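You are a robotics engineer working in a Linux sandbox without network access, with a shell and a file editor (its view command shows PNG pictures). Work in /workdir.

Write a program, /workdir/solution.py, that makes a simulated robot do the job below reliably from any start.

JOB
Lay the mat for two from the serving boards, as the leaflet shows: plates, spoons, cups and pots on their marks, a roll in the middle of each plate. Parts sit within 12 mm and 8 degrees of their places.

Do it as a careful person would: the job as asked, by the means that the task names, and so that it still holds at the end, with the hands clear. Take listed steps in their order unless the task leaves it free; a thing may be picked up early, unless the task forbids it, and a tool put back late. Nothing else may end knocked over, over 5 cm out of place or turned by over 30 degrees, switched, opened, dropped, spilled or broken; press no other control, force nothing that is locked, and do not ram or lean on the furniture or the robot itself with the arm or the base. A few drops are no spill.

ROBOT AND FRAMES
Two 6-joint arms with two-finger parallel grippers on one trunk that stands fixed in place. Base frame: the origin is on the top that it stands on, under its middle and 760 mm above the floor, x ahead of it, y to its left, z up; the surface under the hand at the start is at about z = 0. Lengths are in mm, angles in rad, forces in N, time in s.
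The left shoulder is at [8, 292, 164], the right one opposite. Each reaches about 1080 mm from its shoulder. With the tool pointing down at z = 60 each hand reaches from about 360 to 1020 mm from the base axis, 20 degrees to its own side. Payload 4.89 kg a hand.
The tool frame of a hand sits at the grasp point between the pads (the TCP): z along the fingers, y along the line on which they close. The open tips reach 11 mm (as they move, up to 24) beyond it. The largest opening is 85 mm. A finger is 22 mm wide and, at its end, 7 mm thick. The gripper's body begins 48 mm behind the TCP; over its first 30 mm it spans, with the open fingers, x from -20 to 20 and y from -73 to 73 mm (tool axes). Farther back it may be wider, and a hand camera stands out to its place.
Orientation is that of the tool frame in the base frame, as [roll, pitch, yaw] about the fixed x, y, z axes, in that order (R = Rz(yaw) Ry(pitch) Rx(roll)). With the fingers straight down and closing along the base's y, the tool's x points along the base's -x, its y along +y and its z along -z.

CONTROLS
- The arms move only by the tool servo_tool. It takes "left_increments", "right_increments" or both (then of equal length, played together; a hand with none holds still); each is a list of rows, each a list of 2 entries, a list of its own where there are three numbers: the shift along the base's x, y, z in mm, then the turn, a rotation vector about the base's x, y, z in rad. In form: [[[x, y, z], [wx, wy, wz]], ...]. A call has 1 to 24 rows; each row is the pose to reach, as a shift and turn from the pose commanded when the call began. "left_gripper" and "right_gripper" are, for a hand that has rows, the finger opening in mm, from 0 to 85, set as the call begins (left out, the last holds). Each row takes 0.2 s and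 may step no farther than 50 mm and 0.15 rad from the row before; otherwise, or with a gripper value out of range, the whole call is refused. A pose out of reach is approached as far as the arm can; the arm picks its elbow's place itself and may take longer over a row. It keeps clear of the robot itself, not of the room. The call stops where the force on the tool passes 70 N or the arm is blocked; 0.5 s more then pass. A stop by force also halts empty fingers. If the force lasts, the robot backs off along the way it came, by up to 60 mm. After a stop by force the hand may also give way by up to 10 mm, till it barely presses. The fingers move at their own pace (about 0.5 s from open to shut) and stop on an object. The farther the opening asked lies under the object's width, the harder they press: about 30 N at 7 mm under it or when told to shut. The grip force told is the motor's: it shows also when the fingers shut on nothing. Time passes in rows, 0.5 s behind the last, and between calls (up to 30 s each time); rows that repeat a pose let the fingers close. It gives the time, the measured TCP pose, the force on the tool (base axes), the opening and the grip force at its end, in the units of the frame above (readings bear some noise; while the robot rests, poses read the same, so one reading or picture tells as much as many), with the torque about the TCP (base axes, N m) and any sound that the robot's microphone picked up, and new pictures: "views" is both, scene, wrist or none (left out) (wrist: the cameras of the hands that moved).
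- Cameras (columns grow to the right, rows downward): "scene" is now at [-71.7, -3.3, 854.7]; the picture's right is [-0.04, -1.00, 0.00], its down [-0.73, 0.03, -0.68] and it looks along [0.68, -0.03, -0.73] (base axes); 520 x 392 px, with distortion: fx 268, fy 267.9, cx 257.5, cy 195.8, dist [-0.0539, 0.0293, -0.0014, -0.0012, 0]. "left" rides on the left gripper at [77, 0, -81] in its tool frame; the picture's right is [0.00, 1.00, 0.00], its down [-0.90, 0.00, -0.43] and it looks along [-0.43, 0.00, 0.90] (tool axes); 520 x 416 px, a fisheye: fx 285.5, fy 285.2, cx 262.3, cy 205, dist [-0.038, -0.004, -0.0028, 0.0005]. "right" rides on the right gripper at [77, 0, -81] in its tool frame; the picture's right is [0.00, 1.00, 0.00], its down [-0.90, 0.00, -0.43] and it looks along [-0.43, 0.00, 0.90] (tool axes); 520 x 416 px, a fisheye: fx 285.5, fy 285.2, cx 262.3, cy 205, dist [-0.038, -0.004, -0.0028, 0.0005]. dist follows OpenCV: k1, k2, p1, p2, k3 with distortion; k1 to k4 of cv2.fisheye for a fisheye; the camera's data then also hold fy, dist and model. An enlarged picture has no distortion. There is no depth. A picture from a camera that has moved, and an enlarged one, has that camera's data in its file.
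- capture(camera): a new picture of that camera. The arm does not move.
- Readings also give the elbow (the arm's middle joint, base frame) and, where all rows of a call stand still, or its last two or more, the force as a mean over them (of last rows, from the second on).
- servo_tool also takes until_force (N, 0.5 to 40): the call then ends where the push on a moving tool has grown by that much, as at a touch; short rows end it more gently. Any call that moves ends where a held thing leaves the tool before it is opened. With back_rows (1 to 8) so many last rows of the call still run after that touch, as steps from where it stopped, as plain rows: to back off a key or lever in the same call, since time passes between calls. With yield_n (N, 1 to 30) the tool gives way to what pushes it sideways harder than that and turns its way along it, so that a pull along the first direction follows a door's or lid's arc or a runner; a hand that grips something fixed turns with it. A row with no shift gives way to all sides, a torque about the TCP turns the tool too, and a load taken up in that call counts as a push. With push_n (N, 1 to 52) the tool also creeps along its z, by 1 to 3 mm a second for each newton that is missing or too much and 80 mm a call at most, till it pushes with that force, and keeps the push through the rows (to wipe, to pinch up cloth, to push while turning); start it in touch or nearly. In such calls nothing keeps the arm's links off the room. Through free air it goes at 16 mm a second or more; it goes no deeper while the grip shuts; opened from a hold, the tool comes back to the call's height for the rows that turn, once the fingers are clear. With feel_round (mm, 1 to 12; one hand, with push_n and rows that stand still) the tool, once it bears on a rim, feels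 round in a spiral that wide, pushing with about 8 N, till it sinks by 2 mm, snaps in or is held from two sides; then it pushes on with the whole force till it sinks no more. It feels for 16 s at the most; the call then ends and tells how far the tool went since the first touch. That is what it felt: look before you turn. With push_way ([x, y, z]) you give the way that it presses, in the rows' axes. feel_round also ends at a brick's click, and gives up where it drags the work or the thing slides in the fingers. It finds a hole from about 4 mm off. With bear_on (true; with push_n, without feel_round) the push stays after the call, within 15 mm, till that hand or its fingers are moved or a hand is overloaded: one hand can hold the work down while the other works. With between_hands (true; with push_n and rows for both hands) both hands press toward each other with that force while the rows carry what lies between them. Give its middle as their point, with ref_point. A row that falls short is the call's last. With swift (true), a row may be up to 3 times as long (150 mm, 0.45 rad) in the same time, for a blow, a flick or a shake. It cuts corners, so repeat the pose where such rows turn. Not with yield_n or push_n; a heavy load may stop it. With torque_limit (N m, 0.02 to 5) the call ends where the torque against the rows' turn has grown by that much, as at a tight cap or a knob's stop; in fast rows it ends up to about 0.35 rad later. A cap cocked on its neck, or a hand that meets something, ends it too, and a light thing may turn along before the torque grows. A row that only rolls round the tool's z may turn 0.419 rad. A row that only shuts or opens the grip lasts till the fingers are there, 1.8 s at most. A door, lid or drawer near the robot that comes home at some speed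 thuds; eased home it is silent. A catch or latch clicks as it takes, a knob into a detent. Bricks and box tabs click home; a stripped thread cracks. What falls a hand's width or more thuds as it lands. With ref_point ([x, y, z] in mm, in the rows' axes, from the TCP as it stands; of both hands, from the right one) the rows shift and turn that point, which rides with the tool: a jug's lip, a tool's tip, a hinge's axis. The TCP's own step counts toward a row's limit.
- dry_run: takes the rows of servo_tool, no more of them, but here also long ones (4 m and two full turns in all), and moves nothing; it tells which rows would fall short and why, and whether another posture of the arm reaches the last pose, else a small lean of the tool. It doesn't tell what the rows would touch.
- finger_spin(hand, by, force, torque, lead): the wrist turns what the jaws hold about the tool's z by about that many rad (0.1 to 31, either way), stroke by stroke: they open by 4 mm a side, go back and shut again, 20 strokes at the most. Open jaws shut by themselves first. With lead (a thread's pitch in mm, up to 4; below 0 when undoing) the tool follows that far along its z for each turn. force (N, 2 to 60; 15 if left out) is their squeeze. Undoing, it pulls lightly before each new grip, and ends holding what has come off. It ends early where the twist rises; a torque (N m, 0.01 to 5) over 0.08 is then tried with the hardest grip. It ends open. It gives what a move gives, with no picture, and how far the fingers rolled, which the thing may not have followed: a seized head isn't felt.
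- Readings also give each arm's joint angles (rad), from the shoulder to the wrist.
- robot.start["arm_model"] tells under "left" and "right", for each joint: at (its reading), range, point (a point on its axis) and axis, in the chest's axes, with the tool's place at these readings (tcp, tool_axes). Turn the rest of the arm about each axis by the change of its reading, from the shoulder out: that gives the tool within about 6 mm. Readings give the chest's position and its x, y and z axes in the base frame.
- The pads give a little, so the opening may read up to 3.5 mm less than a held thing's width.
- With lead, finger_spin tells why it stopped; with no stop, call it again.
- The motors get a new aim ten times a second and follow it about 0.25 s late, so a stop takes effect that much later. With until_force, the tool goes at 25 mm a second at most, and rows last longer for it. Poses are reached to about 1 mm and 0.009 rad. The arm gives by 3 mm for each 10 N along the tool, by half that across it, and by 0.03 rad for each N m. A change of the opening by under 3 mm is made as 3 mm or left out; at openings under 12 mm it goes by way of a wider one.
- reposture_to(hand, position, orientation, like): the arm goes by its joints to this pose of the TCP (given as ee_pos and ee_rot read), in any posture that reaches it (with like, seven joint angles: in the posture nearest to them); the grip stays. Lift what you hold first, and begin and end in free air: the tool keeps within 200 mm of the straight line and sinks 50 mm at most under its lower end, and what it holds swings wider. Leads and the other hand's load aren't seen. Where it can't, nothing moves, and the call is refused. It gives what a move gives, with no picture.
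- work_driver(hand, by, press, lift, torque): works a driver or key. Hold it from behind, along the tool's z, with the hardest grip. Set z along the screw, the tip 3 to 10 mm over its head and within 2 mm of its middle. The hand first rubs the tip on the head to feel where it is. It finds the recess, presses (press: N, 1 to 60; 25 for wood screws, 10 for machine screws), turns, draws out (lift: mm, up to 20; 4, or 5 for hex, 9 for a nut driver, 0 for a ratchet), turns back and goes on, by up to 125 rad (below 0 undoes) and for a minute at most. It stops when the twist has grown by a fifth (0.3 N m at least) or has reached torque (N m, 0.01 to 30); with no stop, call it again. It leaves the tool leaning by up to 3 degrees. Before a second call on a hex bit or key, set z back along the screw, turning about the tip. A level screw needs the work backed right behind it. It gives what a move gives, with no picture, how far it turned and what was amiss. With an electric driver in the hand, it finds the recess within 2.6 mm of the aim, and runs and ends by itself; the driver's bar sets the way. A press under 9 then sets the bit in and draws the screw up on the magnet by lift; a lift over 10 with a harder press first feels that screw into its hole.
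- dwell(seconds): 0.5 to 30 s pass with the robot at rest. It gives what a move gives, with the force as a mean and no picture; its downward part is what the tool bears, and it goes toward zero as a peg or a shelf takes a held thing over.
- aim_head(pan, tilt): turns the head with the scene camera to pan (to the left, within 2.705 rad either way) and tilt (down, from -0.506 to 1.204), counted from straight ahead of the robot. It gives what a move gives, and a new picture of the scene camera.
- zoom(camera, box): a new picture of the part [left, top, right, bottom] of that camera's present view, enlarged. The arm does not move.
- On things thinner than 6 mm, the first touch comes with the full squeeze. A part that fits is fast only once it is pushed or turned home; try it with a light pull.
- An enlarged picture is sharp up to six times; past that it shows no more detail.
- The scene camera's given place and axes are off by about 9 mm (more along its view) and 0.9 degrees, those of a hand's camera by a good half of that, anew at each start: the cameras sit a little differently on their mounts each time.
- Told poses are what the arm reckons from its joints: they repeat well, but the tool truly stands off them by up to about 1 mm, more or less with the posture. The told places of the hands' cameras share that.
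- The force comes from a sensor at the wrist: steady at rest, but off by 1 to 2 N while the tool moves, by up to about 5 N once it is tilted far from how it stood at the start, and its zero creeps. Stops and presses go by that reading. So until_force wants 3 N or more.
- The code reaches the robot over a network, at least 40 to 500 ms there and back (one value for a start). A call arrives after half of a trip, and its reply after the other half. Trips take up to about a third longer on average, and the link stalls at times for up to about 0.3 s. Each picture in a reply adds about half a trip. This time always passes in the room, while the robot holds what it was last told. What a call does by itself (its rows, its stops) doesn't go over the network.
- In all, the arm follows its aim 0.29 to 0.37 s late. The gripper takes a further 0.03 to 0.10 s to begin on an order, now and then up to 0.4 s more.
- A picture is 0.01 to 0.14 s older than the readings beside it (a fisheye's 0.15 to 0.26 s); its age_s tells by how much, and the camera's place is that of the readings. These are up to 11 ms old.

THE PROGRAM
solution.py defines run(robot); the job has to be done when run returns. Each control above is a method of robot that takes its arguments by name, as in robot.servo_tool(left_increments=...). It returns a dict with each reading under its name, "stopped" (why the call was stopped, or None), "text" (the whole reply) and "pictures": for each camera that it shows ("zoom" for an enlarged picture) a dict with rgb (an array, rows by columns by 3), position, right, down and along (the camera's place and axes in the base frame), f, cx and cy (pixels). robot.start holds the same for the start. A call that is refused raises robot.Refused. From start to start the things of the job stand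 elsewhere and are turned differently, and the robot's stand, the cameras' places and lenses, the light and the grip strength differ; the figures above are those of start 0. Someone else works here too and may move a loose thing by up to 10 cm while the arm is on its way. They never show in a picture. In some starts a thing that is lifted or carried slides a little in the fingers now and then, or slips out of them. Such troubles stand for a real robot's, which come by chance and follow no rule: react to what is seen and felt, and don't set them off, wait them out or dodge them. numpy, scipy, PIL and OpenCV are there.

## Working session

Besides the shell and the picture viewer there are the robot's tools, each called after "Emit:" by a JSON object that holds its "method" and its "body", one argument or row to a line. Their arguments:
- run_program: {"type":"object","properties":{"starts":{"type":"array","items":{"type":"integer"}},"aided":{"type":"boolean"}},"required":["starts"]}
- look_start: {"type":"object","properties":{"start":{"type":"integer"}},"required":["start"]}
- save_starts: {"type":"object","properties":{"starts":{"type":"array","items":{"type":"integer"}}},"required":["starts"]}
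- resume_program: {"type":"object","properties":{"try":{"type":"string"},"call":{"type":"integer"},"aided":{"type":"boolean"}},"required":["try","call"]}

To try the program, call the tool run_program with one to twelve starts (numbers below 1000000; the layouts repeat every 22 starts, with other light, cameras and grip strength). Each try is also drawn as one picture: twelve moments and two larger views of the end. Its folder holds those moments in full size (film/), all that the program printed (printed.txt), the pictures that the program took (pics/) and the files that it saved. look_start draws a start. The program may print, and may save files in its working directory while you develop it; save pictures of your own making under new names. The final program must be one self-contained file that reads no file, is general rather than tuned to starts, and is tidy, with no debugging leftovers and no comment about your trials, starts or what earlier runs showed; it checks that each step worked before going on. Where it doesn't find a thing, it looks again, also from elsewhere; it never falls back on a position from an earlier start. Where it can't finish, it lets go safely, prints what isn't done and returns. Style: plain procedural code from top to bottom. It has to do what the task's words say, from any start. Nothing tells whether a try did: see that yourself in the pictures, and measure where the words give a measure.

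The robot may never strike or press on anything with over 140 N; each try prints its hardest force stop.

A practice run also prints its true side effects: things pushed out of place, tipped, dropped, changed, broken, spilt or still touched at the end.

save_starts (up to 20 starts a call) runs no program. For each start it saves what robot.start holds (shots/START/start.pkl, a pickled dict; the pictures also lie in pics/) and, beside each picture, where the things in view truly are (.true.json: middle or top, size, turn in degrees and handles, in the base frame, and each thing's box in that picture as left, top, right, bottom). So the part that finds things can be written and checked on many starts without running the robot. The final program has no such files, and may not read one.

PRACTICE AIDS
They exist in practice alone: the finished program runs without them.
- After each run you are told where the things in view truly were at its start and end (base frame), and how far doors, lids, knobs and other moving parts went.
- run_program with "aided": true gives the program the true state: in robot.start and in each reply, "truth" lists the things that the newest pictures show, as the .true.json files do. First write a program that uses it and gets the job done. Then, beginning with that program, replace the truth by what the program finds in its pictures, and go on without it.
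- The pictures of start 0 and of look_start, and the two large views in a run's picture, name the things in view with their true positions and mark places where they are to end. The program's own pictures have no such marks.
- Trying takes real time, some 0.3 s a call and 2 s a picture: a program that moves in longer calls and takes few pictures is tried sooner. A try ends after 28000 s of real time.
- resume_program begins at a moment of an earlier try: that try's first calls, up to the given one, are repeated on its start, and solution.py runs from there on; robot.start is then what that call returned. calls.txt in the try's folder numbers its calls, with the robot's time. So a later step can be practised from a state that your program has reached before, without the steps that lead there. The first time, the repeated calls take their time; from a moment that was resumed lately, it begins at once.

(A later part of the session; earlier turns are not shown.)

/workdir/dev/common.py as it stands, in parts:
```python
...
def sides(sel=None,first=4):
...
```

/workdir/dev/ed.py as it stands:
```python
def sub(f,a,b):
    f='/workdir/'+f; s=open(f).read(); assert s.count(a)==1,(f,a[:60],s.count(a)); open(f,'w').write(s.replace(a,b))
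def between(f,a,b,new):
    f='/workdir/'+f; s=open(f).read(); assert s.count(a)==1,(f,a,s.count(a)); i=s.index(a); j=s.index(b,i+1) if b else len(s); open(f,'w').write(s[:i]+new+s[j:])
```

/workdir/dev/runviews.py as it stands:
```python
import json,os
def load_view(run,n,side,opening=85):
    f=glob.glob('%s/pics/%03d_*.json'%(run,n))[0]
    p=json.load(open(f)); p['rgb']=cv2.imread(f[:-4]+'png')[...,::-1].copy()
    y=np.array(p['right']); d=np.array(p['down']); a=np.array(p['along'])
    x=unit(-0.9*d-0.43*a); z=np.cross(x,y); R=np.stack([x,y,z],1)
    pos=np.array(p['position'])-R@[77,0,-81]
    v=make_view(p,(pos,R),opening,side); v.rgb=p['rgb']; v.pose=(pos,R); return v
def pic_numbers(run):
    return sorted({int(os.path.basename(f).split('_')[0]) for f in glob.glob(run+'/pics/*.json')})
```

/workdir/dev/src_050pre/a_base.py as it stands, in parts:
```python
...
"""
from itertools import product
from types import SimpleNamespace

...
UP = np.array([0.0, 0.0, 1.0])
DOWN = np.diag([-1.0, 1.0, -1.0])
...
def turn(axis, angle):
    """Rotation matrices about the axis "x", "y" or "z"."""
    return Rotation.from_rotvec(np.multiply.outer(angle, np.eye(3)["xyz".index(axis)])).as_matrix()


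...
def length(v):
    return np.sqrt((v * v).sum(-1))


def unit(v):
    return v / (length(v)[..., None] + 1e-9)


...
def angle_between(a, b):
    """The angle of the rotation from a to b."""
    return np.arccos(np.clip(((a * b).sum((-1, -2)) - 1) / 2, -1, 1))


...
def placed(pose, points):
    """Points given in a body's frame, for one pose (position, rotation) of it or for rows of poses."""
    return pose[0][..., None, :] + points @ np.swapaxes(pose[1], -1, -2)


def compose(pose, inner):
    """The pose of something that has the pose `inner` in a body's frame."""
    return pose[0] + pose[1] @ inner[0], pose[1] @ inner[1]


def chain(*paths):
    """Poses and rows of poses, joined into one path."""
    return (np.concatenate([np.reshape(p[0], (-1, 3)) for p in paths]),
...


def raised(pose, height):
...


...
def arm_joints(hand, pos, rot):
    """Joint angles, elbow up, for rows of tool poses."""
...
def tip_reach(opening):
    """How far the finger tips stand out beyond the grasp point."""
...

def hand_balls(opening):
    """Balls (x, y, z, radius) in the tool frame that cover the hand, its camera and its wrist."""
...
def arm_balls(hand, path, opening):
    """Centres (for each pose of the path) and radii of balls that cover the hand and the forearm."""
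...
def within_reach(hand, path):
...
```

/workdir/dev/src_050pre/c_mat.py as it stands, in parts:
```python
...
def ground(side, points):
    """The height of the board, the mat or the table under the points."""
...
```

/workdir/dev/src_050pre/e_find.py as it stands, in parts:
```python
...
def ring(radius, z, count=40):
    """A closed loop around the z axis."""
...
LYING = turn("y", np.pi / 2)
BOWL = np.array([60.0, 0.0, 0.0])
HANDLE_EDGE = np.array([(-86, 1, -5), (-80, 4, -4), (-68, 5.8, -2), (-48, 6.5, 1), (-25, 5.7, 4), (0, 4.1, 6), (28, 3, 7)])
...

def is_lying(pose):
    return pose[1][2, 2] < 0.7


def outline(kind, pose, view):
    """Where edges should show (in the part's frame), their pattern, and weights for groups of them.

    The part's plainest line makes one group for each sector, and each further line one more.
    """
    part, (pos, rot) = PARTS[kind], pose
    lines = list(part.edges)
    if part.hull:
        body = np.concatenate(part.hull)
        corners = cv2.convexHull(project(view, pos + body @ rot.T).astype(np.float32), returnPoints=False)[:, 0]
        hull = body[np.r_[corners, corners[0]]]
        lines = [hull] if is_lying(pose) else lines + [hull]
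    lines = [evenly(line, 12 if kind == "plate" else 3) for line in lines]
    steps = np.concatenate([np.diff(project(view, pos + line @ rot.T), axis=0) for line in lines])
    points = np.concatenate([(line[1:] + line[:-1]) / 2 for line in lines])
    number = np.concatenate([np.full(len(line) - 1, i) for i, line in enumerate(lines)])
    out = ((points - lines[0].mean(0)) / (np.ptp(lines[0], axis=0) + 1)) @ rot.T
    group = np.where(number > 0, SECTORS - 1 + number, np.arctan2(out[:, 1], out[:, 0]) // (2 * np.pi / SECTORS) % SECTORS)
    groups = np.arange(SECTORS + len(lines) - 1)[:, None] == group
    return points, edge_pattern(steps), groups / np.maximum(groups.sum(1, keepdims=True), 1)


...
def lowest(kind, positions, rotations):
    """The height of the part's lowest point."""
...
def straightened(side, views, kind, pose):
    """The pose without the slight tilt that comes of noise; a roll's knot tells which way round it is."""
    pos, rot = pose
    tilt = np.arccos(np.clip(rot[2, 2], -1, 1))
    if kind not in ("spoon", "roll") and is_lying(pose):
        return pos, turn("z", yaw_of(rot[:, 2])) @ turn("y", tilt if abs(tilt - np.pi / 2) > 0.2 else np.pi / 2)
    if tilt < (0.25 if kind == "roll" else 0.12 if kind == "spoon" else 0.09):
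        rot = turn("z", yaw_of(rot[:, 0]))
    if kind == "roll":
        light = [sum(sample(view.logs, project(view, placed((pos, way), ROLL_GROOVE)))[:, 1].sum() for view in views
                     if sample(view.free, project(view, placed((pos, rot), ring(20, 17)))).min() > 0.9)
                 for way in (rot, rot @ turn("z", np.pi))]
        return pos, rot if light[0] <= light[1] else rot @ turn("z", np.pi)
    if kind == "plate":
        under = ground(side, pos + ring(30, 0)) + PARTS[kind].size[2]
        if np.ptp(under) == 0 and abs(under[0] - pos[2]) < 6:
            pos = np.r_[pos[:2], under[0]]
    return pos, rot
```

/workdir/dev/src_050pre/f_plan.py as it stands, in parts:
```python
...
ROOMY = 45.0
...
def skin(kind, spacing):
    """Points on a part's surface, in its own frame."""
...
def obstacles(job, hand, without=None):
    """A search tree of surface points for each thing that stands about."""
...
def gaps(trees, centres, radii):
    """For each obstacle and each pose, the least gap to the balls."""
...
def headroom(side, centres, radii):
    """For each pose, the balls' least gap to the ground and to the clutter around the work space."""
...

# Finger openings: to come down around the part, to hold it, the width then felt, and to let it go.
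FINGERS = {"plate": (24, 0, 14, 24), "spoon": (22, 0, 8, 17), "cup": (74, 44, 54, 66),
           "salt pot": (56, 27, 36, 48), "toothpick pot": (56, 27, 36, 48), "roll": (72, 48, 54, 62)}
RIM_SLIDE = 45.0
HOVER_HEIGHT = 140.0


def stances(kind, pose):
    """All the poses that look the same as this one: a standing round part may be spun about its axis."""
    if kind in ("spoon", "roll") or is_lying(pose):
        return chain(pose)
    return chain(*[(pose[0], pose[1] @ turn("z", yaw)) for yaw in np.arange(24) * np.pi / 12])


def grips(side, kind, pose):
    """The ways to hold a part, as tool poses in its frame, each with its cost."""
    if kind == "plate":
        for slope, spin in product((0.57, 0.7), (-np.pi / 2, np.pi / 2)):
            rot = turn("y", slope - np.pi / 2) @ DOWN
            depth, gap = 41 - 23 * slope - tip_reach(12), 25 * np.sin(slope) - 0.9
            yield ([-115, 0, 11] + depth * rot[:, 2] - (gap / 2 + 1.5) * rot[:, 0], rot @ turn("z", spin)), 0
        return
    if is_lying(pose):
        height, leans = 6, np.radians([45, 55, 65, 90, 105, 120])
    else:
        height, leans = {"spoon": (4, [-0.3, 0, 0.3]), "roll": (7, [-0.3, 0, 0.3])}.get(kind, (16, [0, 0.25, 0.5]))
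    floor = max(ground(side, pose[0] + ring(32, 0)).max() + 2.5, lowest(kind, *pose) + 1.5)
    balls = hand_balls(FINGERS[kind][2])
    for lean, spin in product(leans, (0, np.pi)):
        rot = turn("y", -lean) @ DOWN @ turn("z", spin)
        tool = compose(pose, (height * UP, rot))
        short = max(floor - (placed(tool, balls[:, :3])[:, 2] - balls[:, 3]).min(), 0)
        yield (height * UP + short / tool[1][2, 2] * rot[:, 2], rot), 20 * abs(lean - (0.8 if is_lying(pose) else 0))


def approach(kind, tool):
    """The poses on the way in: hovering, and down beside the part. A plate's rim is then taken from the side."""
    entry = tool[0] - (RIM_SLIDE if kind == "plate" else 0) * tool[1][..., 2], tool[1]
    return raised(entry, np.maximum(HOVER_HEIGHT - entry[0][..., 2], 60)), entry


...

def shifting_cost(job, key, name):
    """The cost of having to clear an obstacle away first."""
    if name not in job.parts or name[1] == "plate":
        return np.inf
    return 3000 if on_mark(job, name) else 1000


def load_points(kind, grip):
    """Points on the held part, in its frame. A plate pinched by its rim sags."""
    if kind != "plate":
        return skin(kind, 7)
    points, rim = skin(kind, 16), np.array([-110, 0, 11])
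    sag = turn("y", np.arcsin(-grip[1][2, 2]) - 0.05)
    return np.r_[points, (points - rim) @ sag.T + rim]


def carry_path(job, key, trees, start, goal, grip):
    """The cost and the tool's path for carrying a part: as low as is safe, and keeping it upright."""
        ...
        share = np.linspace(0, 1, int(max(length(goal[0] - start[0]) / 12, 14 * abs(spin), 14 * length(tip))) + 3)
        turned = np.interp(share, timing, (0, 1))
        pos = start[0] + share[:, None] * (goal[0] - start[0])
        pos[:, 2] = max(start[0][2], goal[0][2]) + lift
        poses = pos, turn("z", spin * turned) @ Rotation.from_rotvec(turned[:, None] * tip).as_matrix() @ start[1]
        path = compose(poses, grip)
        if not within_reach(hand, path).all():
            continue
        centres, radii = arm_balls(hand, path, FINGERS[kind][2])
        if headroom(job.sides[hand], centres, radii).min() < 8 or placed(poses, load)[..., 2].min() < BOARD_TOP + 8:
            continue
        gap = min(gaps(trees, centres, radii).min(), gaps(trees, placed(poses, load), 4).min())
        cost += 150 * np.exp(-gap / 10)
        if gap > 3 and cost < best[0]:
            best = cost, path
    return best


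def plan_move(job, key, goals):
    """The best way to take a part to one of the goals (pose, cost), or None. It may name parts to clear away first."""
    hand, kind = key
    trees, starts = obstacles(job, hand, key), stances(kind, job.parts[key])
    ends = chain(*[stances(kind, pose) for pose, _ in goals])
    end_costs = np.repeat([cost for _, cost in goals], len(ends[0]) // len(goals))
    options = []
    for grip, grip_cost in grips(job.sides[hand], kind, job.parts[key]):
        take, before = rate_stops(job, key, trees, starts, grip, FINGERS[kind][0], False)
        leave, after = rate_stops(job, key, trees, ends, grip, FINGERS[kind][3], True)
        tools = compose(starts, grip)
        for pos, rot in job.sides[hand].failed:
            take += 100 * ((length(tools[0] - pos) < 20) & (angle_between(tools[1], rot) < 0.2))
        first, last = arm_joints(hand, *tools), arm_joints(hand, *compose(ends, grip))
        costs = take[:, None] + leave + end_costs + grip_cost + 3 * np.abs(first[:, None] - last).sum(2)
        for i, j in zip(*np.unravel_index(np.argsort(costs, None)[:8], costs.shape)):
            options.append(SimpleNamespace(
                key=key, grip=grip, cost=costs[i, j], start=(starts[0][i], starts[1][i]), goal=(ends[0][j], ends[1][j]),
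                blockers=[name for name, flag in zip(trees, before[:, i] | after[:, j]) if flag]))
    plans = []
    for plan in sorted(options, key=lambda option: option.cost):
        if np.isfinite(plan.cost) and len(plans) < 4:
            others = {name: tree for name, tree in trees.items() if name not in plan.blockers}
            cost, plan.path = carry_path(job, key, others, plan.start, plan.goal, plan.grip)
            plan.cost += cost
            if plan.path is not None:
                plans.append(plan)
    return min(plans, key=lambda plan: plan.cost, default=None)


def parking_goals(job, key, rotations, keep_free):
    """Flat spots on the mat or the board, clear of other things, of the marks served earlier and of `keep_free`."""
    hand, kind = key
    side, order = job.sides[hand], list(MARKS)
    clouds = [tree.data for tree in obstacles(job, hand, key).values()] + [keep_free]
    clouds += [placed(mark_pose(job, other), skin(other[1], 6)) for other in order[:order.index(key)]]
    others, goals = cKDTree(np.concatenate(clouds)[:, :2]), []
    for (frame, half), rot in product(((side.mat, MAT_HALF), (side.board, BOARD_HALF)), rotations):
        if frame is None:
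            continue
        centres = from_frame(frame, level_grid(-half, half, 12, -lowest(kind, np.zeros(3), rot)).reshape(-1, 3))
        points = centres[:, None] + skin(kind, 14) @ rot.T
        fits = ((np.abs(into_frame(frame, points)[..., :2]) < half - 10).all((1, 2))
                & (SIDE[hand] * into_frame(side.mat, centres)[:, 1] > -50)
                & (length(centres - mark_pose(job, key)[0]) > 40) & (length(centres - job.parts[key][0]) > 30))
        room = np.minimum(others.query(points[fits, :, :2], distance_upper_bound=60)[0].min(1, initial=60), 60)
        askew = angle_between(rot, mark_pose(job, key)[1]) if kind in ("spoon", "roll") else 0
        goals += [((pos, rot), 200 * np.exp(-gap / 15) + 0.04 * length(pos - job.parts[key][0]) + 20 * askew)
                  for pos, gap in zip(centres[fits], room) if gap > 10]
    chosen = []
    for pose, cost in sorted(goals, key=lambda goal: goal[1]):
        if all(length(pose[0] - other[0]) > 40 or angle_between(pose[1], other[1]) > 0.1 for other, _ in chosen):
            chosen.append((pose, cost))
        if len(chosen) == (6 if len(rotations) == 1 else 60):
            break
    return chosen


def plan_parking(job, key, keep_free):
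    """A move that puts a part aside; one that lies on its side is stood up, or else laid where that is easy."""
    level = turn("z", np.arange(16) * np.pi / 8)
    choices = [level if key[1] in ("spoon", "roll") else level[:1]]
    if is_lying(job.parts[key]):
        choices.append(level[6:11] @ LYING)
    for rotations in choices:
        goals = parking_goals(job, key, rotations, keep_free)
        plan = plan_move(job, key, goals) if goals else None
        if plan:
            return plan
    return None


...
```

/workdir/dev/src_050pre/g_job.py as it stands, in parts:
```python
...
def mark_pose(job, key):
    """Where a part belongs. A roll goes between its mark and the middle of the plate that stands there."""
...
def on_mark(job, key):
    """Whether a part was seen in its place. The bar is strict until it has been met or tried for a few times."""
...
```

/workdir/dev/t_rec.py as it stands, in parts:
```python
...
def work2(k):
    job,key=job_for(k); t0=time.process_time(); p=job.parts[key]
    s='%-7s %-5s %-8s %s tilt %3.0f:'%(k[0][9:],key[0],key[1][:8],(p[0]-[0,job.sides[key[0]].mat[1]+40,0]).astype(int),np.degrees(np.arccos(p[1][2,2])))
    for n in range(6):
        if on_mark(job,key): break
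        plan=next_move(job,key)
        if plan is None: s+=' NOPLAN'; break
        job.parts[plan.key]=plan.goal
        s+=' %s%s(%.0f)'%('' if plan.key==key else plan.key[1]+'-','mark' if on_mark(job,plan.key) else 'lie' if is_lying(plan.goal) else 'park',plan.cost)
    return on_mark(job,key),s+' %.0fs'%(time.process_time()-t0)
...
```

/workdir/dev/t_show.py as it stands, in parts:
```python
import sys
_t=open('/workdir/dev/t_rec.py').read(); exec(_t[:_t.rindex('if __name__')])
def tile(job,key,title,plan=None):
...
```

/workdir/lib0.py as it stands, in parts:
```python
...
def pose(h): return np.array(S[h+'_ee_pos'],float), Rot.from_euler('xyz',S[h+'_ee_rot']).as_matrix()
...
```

View /workdir/v/show.png

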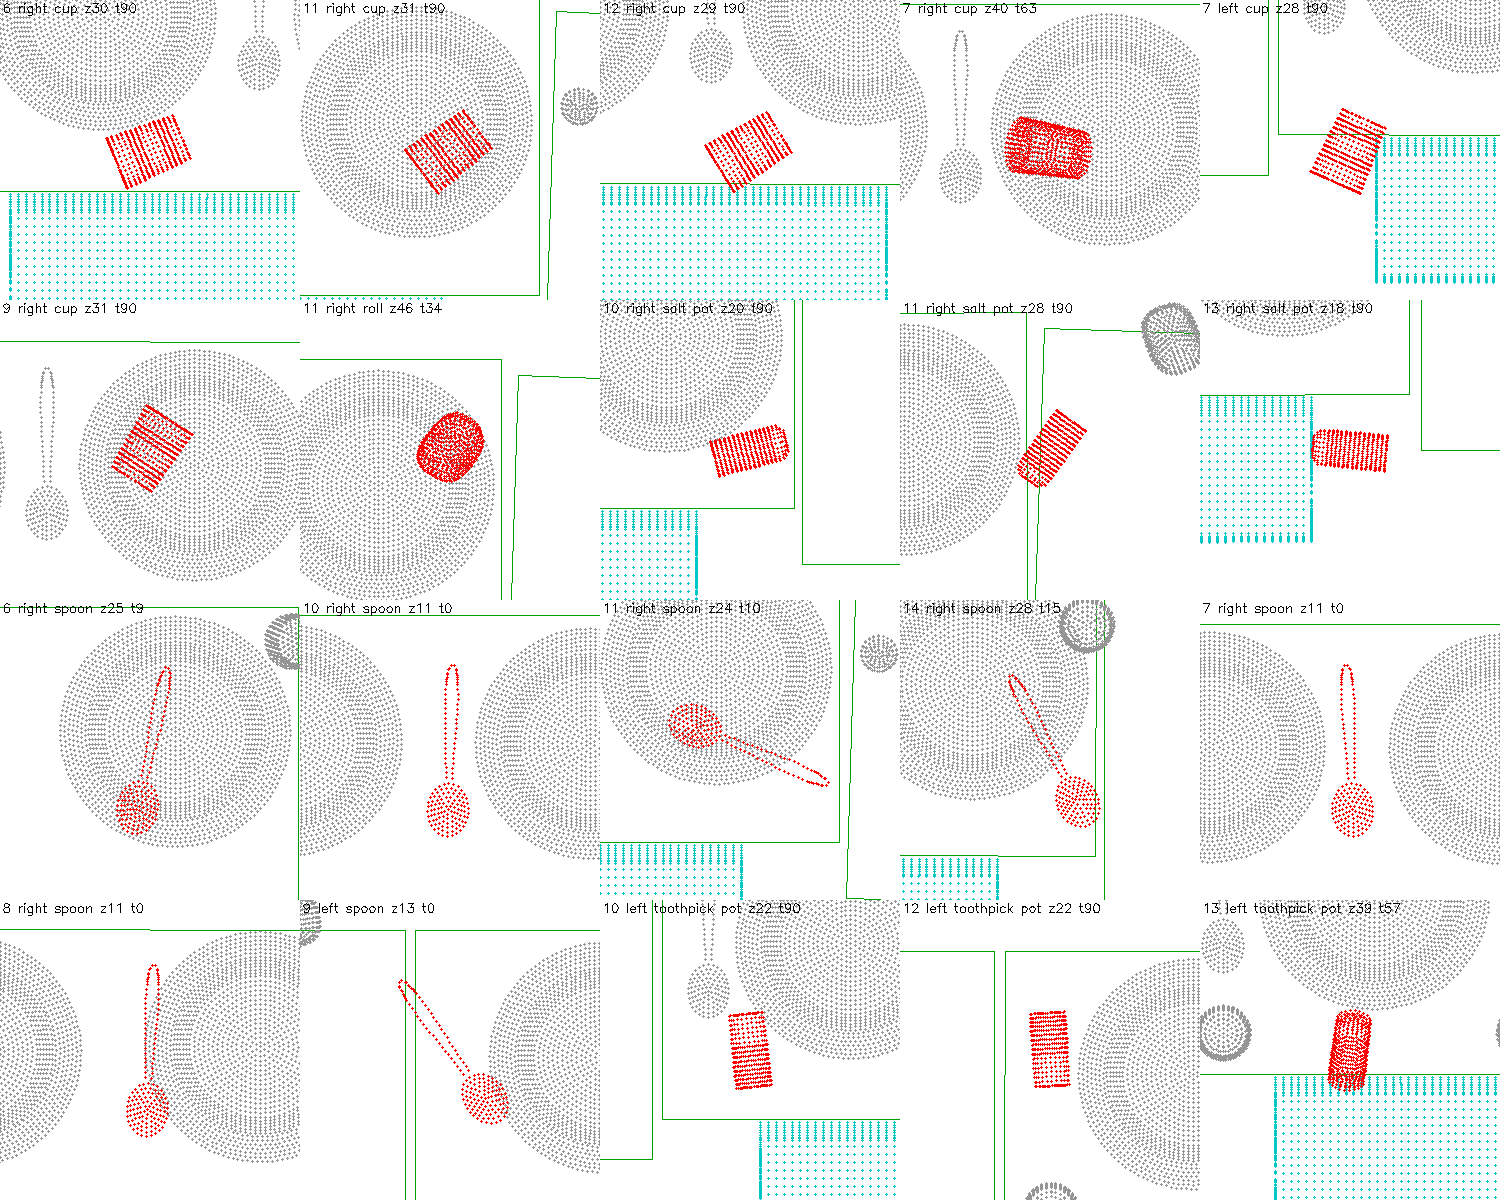

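```bash
cd /workdir && python - <<'E'
import pickle,numpy as np
TP=pickle.load(open('dev/truepose.pkl','rb'))
from collections import defaultdict
d=defaultdict(list)
for k,p in TP.items(): d[k[2]].append(int(np.degrees(np.arccos(np.clip(p[1][2,2],-1,1)))))
for k in d: print(k,sorted(d[k]))
E
cat dev/t_true.py | head -40; cat dev/simjob.py; cat dev/replay.py
```

```text
cup [7, 7, 57, 63, 66, 83, 84, 85, 86, 86, 87, 88, 88, 89, 89, 90, 90, 93]
salt pot [0, 79, 82, 88, 89, 90, 91, 92, 92]
toothpick pot [56, 86, 86, 87, 87, 87, 89, 89, 89]
spoon [0, 0, 0, 1, 1, 1, 2, 3, 3, 3, 4, 4, 7, 8, 10, 14, 174, 175]
roll [1, 1, 2, 3, 3, 3, 3, 4, 4, 4, 4, 5, 6, 33, 137, 175, 176, 177]
# best pose near the truth for every dropped part -> dev/truepose.pkl, and an overlay sheet
import sys
sys.argv=sys.argv[:1]+sys.argv[1:]
src=open('/workdir/dev/t_drop.py').read().split("if __name__")[0]; exec(src)
exec(open('/workdir/dev/crop.py').read().split("if __name__")[0].split("read())")[1])
def work2(a):
    run,i,kinds=a; S=surveys(run)[i]; side=side_of(S); views=views_of(run,S,side); T=truths(run,i); out=[]
    for hand,kind in MARKS:
        if hand!=S['hand'] or kind not in kinds or kind not in T: continue
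        t=T[kind]; p=np.array(t['centre']); tl=np.radians(t['tilt'])
        if kind in ('spoon','roll'):
            poses=[(p,turn('z',np.radians(t['yaw']))@Rotation.from_rotvec(heading(np.array(a))*tl).as_matrix()) for a in np.arange(0,6.28,0.4)] if tl<2 else [(p,turn('z',np.radians(t['yaw']))@turn('x',np.pi)@Rotation.from_rotvec(heading(np.array(a))*(np.pi-tl)).as_matrix()) for a in np.arange(0,6.28,0.4)]
        else: poses=[(p,turn('z',y)@turn('y',tl)) for y in np.arange(0,6.28,0.2)]
        f=refine(views,kind,poses,(1,1,1,0.05,0.05,0.05))
        im=crops(views,p,100 if kind=='spoon' else 60,160,[(kind,f.pose,(0,255,0))],cols=21)[:,:160*12:]
        im=np.hstack([im[:,k*160:k*160+160] for k in (0,3,6,9)]); cv2.putText(im,'%s %s %.2f'%(run[9:],hand[0],f.score),(3,14),0,0.5,(0,255,255),1)
        out.append(((run,i,kind),f.pose,f.score,t,im))
    return out
if __name__=='__main__':
    kinds=sys.argv[1].split(',')
    with Pool(2) as p: res=sum(p.map(work2,[(r,i,kinds) for r,i in cases('047_*,048_*')],1),[])
    old=pickle.load(open('/workdir/dev/truepose.pkl','rb')) if os.path.exists('/workdir/dev/truepose.pkl') else {}
    for k,pose,sc,t,im in res:
        old[k]=pose; print(k[0][9:],k[1],k[2],'%.2f'%sc,pose[0]-t['centre'],t['tilt'],'%.0f'%np.degrees(np.arccos(pose[1][2,2])))
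    pickle.dump(old,open('/workdir/dev/truepose.pkl','wb'))
    ims=[r[4] for r in res]; ims+=[ims[0]*0]*(len(ims)%2)
    cv2.imwrite('/workdir/v/true.png',np.vstack([np.hstack(ims[k:k+2]) for k in range(0,len(ims),2)]))
exec(open('/workdir/dev/common.py').read())
LAY=pickle.load(open('/workdir/dev/layouts.pkl','rb'))
Y0={11:-140,8:-140,20:10,26:10}
def make_job(s):
    tr=LAY[s]
    mats=[t for t in tr if 'table mat' in t['name'] or 'leaflet' in t['name']]
    y0=mats[0]['centre'][1]
    job=SimpleNamespace(parts={},laid=set(),doubted={},tries=dict.fromkeys(MARKS,0),moves=0,sides={})
    for h in SIDE:
        m=np.array([760,y0,4,0.])
        b=[t for t in tr if 'board' in t['name'] and (t['centre'][1]-y0)*SIDE[h]>0]
        board=np.r_[b[0]['centre'][:2],8,np.radians(b[0]['yaw']-90)] if b else np.array([740 if h=='left' else 725,y0+470*SIDE[h],8,0])
        fl=np.array([600,y0+695,0])+lofted([ring(*size) for size in FLASK_PROFILE], 6) if h=='left' else np.zeros((0,3))
        job.sides[h]=SimpleNamespace(mat=m,board=board,leaflet=leaflet_skin(m),flask=fl,failed=[],surveyed=0)
    for t in tr:
        if t['name'] in KIND and t['centre'][0]>500:
            k=KIND[t['name']]; h='left' if t['centre'][1]>y0 else 'right'
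            rot=turn('z',np.radians(t['yaw'])) if k in('spoon','roll') else np.eye(3)
            if t['tilt']>45: rot=turn('z',{'cup':-np.pi/2}.get(k,np.pi/2))@LYING
            job.parts[h,k]=(np.array(t['centre'],float),rot)
    return job
# offline access to the surveys of a logged run
import sys,glob,pickle,time,resource
sys.path.insert(0,'/workdir/dev')
from mk import build
exec(build())
exec(open('/workdir/dev/runviews.py').read())
np.set_printoptions(precision=1,suppress=True,linewidth=200)
KIND = {'dinner plate': 'plate', 'table spoon': 'spoon', 'steel cup': 'cup', 'salt pot': 'salt pot', 'toothpick pot': 'toothpick pot', 'bread roll': 'roll'}
def surveys(run): return pickle.load(open('/workdir/runs/%s/surveys.pkl'%run,'rb'))
def side_of(S):
    d=S['side']; return SimpleNamespace(leaflet=leaflet_skin(d['mat']),flask=np.zeros((0,3)),failed=[],surveyed=0,**d)
def views_of(run,S,side=None):
    side=side or side_of(S); nums=pic_numbers('/workdir/runs/'+run)
    return [load_view('/workdir/runs/'+run,nums[i],side) for i in S['pics']]
def area_for(S):
    return area_of(side_of(S),(-320,-SIDE[S['hand']]*150),(180,SIDE[S['hand']]*800))
def rss(): return resource.getrusage(resource.RUSAGE_SELF).ru_maxrss//1024
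```

```bash
cd /workdir && python - <<'E'
exec(open('dev/ed.py').read())
sub('src/a_base.py','from itertools import product\n','from collections import namedtuple\nfrom itertools import product\n')
sub('src/e_find.py','''def is_lying(pose):
    return pose[1][2, 2] < 0.7
''','''def is_lying(kind, pose):
    """Whether this is a cup or a pot that has fallen over."""
    return kind in ("cup", "salt pot", "toothpick pot") and pose[1][2, 2] < 0.7
''')
sub('src/e_find.py','[hull] if is_lying(pose) else','[hull] if is_lying(kind, pose) else')
sub('src/e_find.py','if kind not in ("spoon", "roll") and is_lying(pose):','if is_lying(kind, pose):')
between('src/f_plan.py','# Finger openings: to come','def shifting_cost','''# Finger openings: to come down around the part, to hold it, the width then felt, and to let it go.
Fingers = namedtuple("Fingers", "wide squeeze width loose")
# A way to hold a part: the tool's pose in the part's frame.
Grip = namedtuple("Grip", "pos rot fingers cost")
FINGERS = {"plate": Fingers(24, 0, 14, 24), "spoon": Fingers(22, 0, 8, 17), "cup": Fingers(74, 44, 54, 66),
           "salt pot": Fingers(56, 27, 36, 48), "toothpick pot": Fingers(56, 27, 36, 48),
           "roll": Fingers(72, 48, 54, 62)}
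BY_THE_BOWL, END_TO_END, LENGTHWISE = Fingers(56, 32, 41, 50), Fingers(85, 64, 73, 83), Fingers(85, 65, 71, 79)
RIM_SLIDE = 45.0
HOVER_HEIGHT = 140.0


def stances(kind, pose):
    """All the poses that look the same as this one: a standing round part may be spun about its axis."""
    if kind in ("spoon", "roll") or is_lying(kind, pose):
        return chain(pose)
    return chain(*[(pose[0], pose[1] @ turn("z", yaw)) for yaw in np.arange(24) * np.pi / 12])


def usual_grips(kind, pose):
    """The grips for a part that has room around it."""
    if kind == "plate":
        for slope, spin in product((0.57, 0.7), (-np.pi / 2, np.pi / 2)):
            rot = turn("y", slope - np.pi / 2) @ DOWN
            depth, gap = 41 - 23 * slope - tip_reach(12), 25 * np.sin(slope) - 0.9
            pos = [-115, 0, 11] + depth * rot[:, 2] - (gap / 2 + 1.5) * rot[:, 0]
            yield Grip(pos, rot @ turn("z", spin), FINGERS[kind], 0)
        return
    if is_lying(kind, pose):
        height, leans, best = 6, np.radians([45, 55, 65, 90, 105, 120]), 0.8
    elif kind in ("spoon", "roll"):
        height, leans, best = 4 if kind == "spoon" else 7, (-0.3, 0, 0.3), 0
    else:
        height, leans, best = 16, (0, 0.25, 0.5), 0
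    for lean, spin in product(leans, (0, np.pi)):
        yield Grip(height * UP, turn("y", -lean) @ DOWN @ turn("z", spin), FINGERS[kind], 20 * abs(lean - best))


def further_grips(kind, pose):
    """The grips for a part that has fallen into a tight spot: at other places, canted, or by the finger tips."""
    usual = FINGERS[kind]
    snug = usual._replace(wide=usual.width + 10)
    if kind == "spoon":
        places = [(point * [1, 0, 1], 0, usual, abs(point[0]) / 4) for point in HANDLE_EDGE[2:6]]
        places += [(HANDLE_EDGE[6] * [0.7, 0, 1], 0, usual, 5), (BOWL + 2 * UP, 0, BY_THE_BOWL, 20)]
        over, cants, leans = np.eye(3), (0, -0.3, 0.3), (0, -0.4, 0.4)
    elif kind == "roll":
        places = [(3 * UP, 0, usual, 0), (3 * UP, 0, snug, 10), (3 * UP, np.pi / 2, LENGTHWISE, 20)]
        over, cants, leans = np.eye(3), (0, -0.3, 0.3), (0, -0.4, 0.4)
    elif is_lying(kind, pose):
        places = [(z * UP, 0, fingers, abs(z) / 2 + 10 * (fingers is snug))
                  for z, fingers in product((0, -18, 18), (usual, snug))]
        places += [(np.array([-14.0 * (kind == "cup"), 0, 0]), np.pi / 2, END_TO_END, 30)]
        over, cants, leans = LYING.T, (0, -0.35, 0.35, -0.7, 0.7), (0, -0.4, 0.4, -0.75)
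    else:
        return
    for (point, across, fingers, cost), cant, lean, spin in product(places, cants, leans, (0, np.pi)):
        rot = over @ turn("z", across) @ turn("x", cant) @ turn("y", -lean) @ DOWN @ turn("z", spin)
        for depth in (14, 7) if not (across and cant) else ():
            pos = point + (depth - tip_reach(fingers.width)) * rot[:, 2]
            yield Grip(pos, rot, fingers, cost + 20 * abs(cant) + 2 * (14 - depth))


def grips(side, kind, pose, further):
    """The grips on a part as it stands, drawn back where the fingers would touch the ground."""
    floor = ground(side, pose[0] + ring(32, 0)).max() + 2.5
    for grip in (further_grips if further else usual_grips)(kind, pose):
        balls, tool = hand_balls(grip.fingers.width), compose(pose, grip)
        tips = (placed(tool, balls[:, :3])[:, 2] - balls[:, 3]).min()
        short = 0 if kind == "plate" else max(floor - tips, lowest(kind, *pose) + 1.5 - tips, 0)
        if tool[1][2, 2] < -0.3 and short < (6 if further else 30):
            yield grip._replace(pos=grip.pos + short / tool[1][2, 2] * grip.rot[:, 2])


def approach(kind, tool):
    """The poses on the way in: hovering, and down beside the part. Canted fingers then slide on along themselves."""
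    slide = RIM_SLIDE if kind == "plate" else 70 * np.abs(tool[1][..., 2:, 1])
    entry = tool[0] - slide * tool[1][..., 2], tool[1]
    return raised(entry, np.maximum(HOVER_HEIGHT - entry[0][..., 2], 60)), entry


def rate_stops(job, key, trees, poses, grip, setting_down):
    """The cost of taking or leaving the part in each pose, and which obstacles are in the way there."""
    hand, kind = key
    tool = compose(poses, grip)
    hover, entry = approach(kind, tool)
    stops = [(tool, entry, 0.5)] + [(entry, hover, share) for share in (0, 0.2, 0.4, 0.7, 1)]
    path = chain(tool, *[(a[0] + share * (b[0] - a[0]), tool[1]) for a, b, share in stops])
    centres, radii = arm_balls(hand, path, grip.fingers.loose if setting_down else grip.fingers.wide)
    possible = (within_reach(hand, path) & (headroom(job.sides[hand], centres, radii) > 0)).reshape(7, -1).all(0)
    gap = np.zeros((len(trees), len(possible)))
    gap[:, possible] = gaps(trees, centres[np.tile(possible, 7)], radii).reshape(len(trees), 7, possible.sum()).min(1)
    toll = np.array([[shifting_cost(job, key, name)] for name in trees])
    gap = np.minimum(gap, poses[2])
    cost = np.where(gap < 1.5, toll, 60 * np.exp(-gap / 7)).sum(0)
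    return np.where(possible, cost, np.inf), gap < 1.5


def own_room(job, key, trees, poses, setting_down):
    """The gaps between the part, going straight up or down in each pose, and the other things.

    A plate that is set down leaves room to take the parts that are not yet laid.
    """
    points, room = placed(poses, skin(key[1], 7)), np.full((len(trees), len(poses[0])), ROOMY)
    for row, (name, tree) in zip(room, trees.items()):
        if name not in job.parts or name[1] == "plate" and (key[1] == "roll" or not setting_down):
            continue
        above = tree.data[tree.data[:, 2] > points[0, :, 2].max() - 8]
        if setting_down:
            spare = 18 if key[1] == "plate" and not on_mark(job, name) else 2
            row[:] = cKDTree(tree.data[:, :2]).query(points[..., :2], distance_upper_bound=70)[0].min(1) - spare
        elif len(above) and cKDTree(above[:, :2]).query(points[0, :, :2])[0].min() < 2.5:
            row[:] = 0
    return room


def way_out(job, key):
    """The level shift that draws a part out from under a plate's rim."""
    points = placed(job.parts[key], skin(key[1], 4))
    for (_, kind), (pos, _) in job.parts.items():
        out = (points - pos)[points[:, 2] < pos[2] + 8] * [1, 1, 0]
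        out = out[(length(out) > 95) & (length(out) < 120)]
        if kind == "plate" != key[1] and len(out):
            return unit(out.mean(0)) * (120 - length(out).min())
    return np.zeros(3)


''')
sub('src/f_plan.py','def rate_stops(job, key, trees, poses, grip, setting_down):','def rate_stops(job, key, trees, poses, room, grip, setting_down):')
sub('src/f_plan.py','gap = np.minimum(gap, poses[2])','gap = np.minimum(gap, room)')
sub('src/f_plan.py','np.arcsin(-grip[1][2, 2])','np.arcsin(-grip.rot[2, 2])')
sub('src/f_plan.py','arm_balls(hand, path, FINGERS[kind][2])','arm_balls(hand, path, grip.fingers.width)')
between('src/f_plan.py','def plan_move','def parking_goals','''def plan_move(job, key, goals, further):
    """The best way to take a part to one of the goals (pose, cost), or None. It may name parts to clear away first."""
    hand, kind = key
    trees, starts = obstacles(job, hand, key), stances(kind, job.parts[key])
    ends = chain(*[stances(kind, pose) for pose, _ in goals])
    end_costs = np.repeat([cost for _, cost in goals], len(ends[0]) // len(goals))
    start_room, end_room = own_room(job, key, trees, starts, False), own_room(job, key, trees, ends, True)
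    takes, options, plans = [], [], []
    for grip in grips(job.sides[hand], kind, job.parts[key], further):
        take, before = rate_stops(job, key, trees, starts, start_room, grip, False)
        tools = compose(starts, grip)
        for pos, rot in job.sides[hand].failed:
            take += 100 * ((length(tools[0] - pos) < 20) & (angle_between(tools[1], rot) < 0.2))
        if np.isfinite(take.min()):
            takes.append((take + grip.cost, before, grip))
    for take, before, grip in sorted(takes, key=lambda entry: entry[0].min())[:40]:
        leave, after = rate_stops(job, key, trees, ends, end_room, grip, True)
        first, last = arm_joints(hand, *compose(starts, grip)), arm_joints(hand, *compose(ends, grip))
        costs = take[:, None] + leave + end_costs + 3 * np.abs(first[:, None] - last).sum(2)
        for i, j in zip(*np.unravel_index(np.argsort(costs, None)[:8], costs.shape)):
            options.append(SimpleNamespace(
                key=key, grip=grip, cost=costs[i, j], start=(starts[0][i], starts[1][i]), goal=(ends[0][j], ends[1][j]),
                blockers=[name for name, flag in zip(trees, before[:, i] | after[:, j]) if flag]))
    for plan in sorted(options, key=lambda option: option.cost):
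        if np.isfinite(plan.cost) and len(plans) < 4:
            others = {name: tree for name, tree in trees.items() if name not in plan.blockers}
            start = plan.start[0] + way_out(job, key), plan.start[1]
            cost, plan.path = carry_path(job, key, others, start, plan.goal, plan.grip)
            plan.cost += cost
            if plan.path is not None:
                plans.append(plan)
    return min(plans, key=lambda plan: plan.cost, default=None)


''')
between('src/f_plan.py','def plan_parking',None,'''def plan_parking(job, key, keep_free, further):
    """A move that puts a part aside; one that lies on its side is stood up, or else laid where that is easy."""
    level = turn("z", np.arange(16) * np.pi / 8)
    choices = [level if key[1] in ("spoon", "roll") else level[:1]]
    if is_lying(key[1], job.parts[key]):
        choices.append(level[6:11] @ LYING)
    for rotations in choices:
        goals = parking_goals(job, key, rotations, keep_free)
        plan = plan_move(job, key, goals, further) if goals else None
        if plan:
            return plan
    return None


def next_move(job, key, further):
    """The next move on the way to getting a part onto its mark, or None."""
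    pos, rot = mark_pose(job, key)
    shifts = (0, -3, 3) if key[1] == "spoon" else (0,)
    keep_free = np.zeros((0, 3))
    plan = (plan_move(job, key, [((pos + shift * rot[:, 1], rot), 8 * abs(shift)) for shift in shifts], further)
            or plan_parking(job, key, keep_free, further))
    for _ in range(3):
        if not plan or not plan.blockers:
            return plan
        tools = chain(compose(plan.start, plan.grip), compose(plan.goal, plan.grip))
        balls = arm_balls(plan.key[0], chain(tools, approach(plan.key[1], tools)[1]), 60)[0].reshape(-1, 3)
        keep_free = np.r_[keep_free, balls[balls[:, 2] < 110], placed(plan.goal, skin(plan.key[1], 8))]
        blocker = plan.blockers[0]
        plan = plan_parking(job, blocker, keep_free, False) or plan_parking(job, blocker, keep_free, True)
    return None
''')
sub('dev/t_rec.py','plan=next_move(job,key)','plan=next_move(job,key,False) or next_move(job,key,True)')
sub('dev/t_rec.py','is_lying(plan.goal) else \'park\',plan.cost)','is_lying(plan.key[1],plan.goal) else \'park\',plan.cost); s+="" if plan.grip.fingers is FINGERS[plan.key[1]] and n else "[w%d c%.0f]"%(plan.grip.fingers.wide,plan.grip.cost)')
sub('dev/t_rec.py','np.arccos(p[1][2,2])','np.arccos(min(1,p[1][2,2]))')
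sub('dev/t_plan.py','plan=next_move(job,key)','plan=next_move(job,key,False)')
E
time OMP_NUM_THREADS=1 timeout 560 python dev/t_rec.py "cup,salt pot,toothpick pot,spoon,roll"
```

```text
    6       right cup      [651  32  29] tilt  90: lie(87)[w85 c30] mark(91) 4s
    6       left  cup      [756 301  32] tilt  90: mark(37)[w74 c0] 0s
    10      right cup      [ 858 -290   65] tilt   8: mark(25)[w74 c5] 0s
    10      left  cup      [607 262  30] tilt  90: lie(41)[w74 c15] mark(32) 1s
    11      right cup      [ 756 -260   31] tilt  90: park(87)[w74 c21] mark(28) 3s
    11      left  cup      [781 227  40] tilt  57: mark(39)[w74 c0] 0s
    12      right cup      [ 644 -115   28] tilt  90: lie(72)[w74 c7] mark(83) 6s
    12      left  cup      [920 163  26] tilt  90: lie(67)[w74 c21] mark(34) 1s
    13      right cup      [ 748 -260   39] tilt  66: mark(60)[w74 c0] 1s
    13      left  cup      [816 268  44] tilt   7: mark(25)[w74 c0] 0s
    14      right cup      [ 801 -201   31] tilt  90: park(75)[w74 c7] mark(29) 1s
    14      left  cup      [628 233  28] tilt  90: lie(48)[w74 c15] mark(36) 1s
    7       right cup      [ 764 -165   39] tilt  63: mark(53)[w74 c7] 2s
    7       left  cup      [594 198  28] tilt  90: mark(147)[w74 c37] 2s
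    8       right cup      [ 791 -186   31] tilt  90: lie(80)[w74 c15] mark(47) 2s
    8       left  cup      [864 257  28] tilt  90: lie(91)[w74 c15] mark(31) 1s
    9       right cup      [ 801 -179   30] tilt  90: mark(107)[w74 c21] 2s
    9       left  cup      [562 248  26] tilt  90: lie(51)[w74 c21] mark(32) 1s
    6       right roll     [ 792 -263   26] tilt   3: mark(49)[w72 c0] 0s
    6       left  roll     [811 105  24] tilt   3: mark(73)[w72 c0] 1s
    10      right roll     [ 793 -251   27] tilt   3: mark(48)[w72 c0] 0s
    10      left  roll     [847 403  28] tilt   4: mark(47)[w72 c0] 0s
    11      right roll     [ 819 -298   46] tilt  34: mark(68)[w72 c14] 2s
    11      left  roll     [830 176  51] tilt   7: mark(48)[w72 c0] 0s
    12      left  roll     [868 311  27] tilt   2: mark(48)[w72 c0] 1s
    13      right roll     [ 795 -429   28] tilt   4: mark(42)[w72 c0] 0s
    14      left  roll     [896 301  24] tilt   6: mark(51)[w72 c0] 1s
    7       right roll     [ 831 -373   28] tilt   4: mark(58)[w72 c0] 0s
    7       left  roll     [840 358  28] tilt   5: mark(49)[w72 c0] 1s
    8       right roll     [ 816 -518   28] tilt   4: mark(39)[w72 c0] 1s
    8       left  roll     [793  70  25] tilt   2: mark(48)[w72 c0] 0s
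    9       left  roll     [811 180  51] tilt   3: mark(41)[w72 c0] 0s
    6       right salt pot [ 638 -374   27] tilt  90: mark(36)[w56 c7] 0s
    10      right salt pot [ 670 -305   20] tilt  90: mark(76)[w56 c30] 1s
    11      right salt pot [ 773 -372   28] tilt  90: mark(70)[w46 c38] 1s
    12      right salt pot [ 828 -424   24] tilt  90: mark(44)[w56 c0] 0s
BAD 13      right salt pot [ 554 -290   17] tilt  90: NOPLAN 20s
    14      right salt pot [ 843 -565   26] tilt  90: lie(41)[w56 c15] mark(33) 1s
    7       right salt pot [ 660 -397   26] tilt  90: mark(32)[w56 c3] 0s
    8       right salt pot [ 756 -417   45] tilt   0: mark(19)[w56 c5] 0s
    9       right salt pot [ 720 -476   27] tilt  90: mark(36)[w56 c3] 0s
    6       right spoon    [ 767 -201   24] tilt   9: mark(49)[w22 c5] 1s
    6       left  spoon    [794 230  12] tilt   0: mark(125)[w22 c6] 0s
    10      right spoon    [777 -81  11] tilt   0: mark(72)[w22 c31] 1s
    10      left  spoon    [774 251   9] tilt   0: mark(43)[w22 c0] 0s
BAD 11      right spoon    [ 703 -260   24] tilt  10: NOPLAN 2s
    12      right spoon    [ 705 -385   14] tilt   0: mark(45)[w22 c0] 0s
    12      left  spoon    [751 260  10] tilt   0: mark(44)[w22 c0] 0s
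    13      left  spoon    [762 241  11] tilt   0: mark(34)[w22 c0] 0s
    14      right spoon    [ 717 -304   28] tilt  15: mark(72)[w22 c26] 1s
    14      left  spoon    [786 240  11] tilt   0: mark(30)[w22 c0] 0s
    7       right spoon    [784 -67  10] tilt   0: mark(75)[w22 c31] 1s
    7       left  spoon    [789 254   9] tilt   0: mark(39)[w22 c0] 0s
BAD 8       right spoon    [ 789 -108   11] tilt   0: NOPLAN 1s
    8       left  spoon    [790 232  11] tilt   7: mark(31)[w22 c0] 0s
    9       right spoon    [797 -82  11] tilt   0: mark(86)[w22 c0] 0s
    9       left  spoon    [790 235  13] tilt   0: mark(60)[w22 c0] 0s
BAD 6       left  toothpic [384 224  17] tilt  90: NOPLAN 2s
    10      left  toothpic [680 182  21] tilt  90: lie(68)[w56 c9] mark(52) 3s
    11      left  toothpic [712 283  26] tilt  90: cup-park(31)[w74 c0] mark(74) 1s
    12      left  toothpic [811 225  21] tilt  90: cup-park(42)[w74 c0] park(188) mark(51) 5s
    13      left  toothpic [634  97  38] tilt  57: lie(54)[w56 c0] mark(49) 6s
    14      left  toothpic [679 278  19] tilt  90: cup-park(36)[w74 c0] mark(60) 2s
    7       left  toothpic [861 401  25] tilt  90: roll-park(54)[w72 c0] lie(41) mark(48) 5s
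    8       left  toothpic [736 264  27] tilt  90: cup-park(37)[w74 c0] mark(89) 1s
    9       left  toothpic [802 115  25] tilt  90: lie(104)[w56 c15] mark(60) 2s
4 bad of 66
real	0m50.084s
user	1m36.632s
sys	0m0.464s
```

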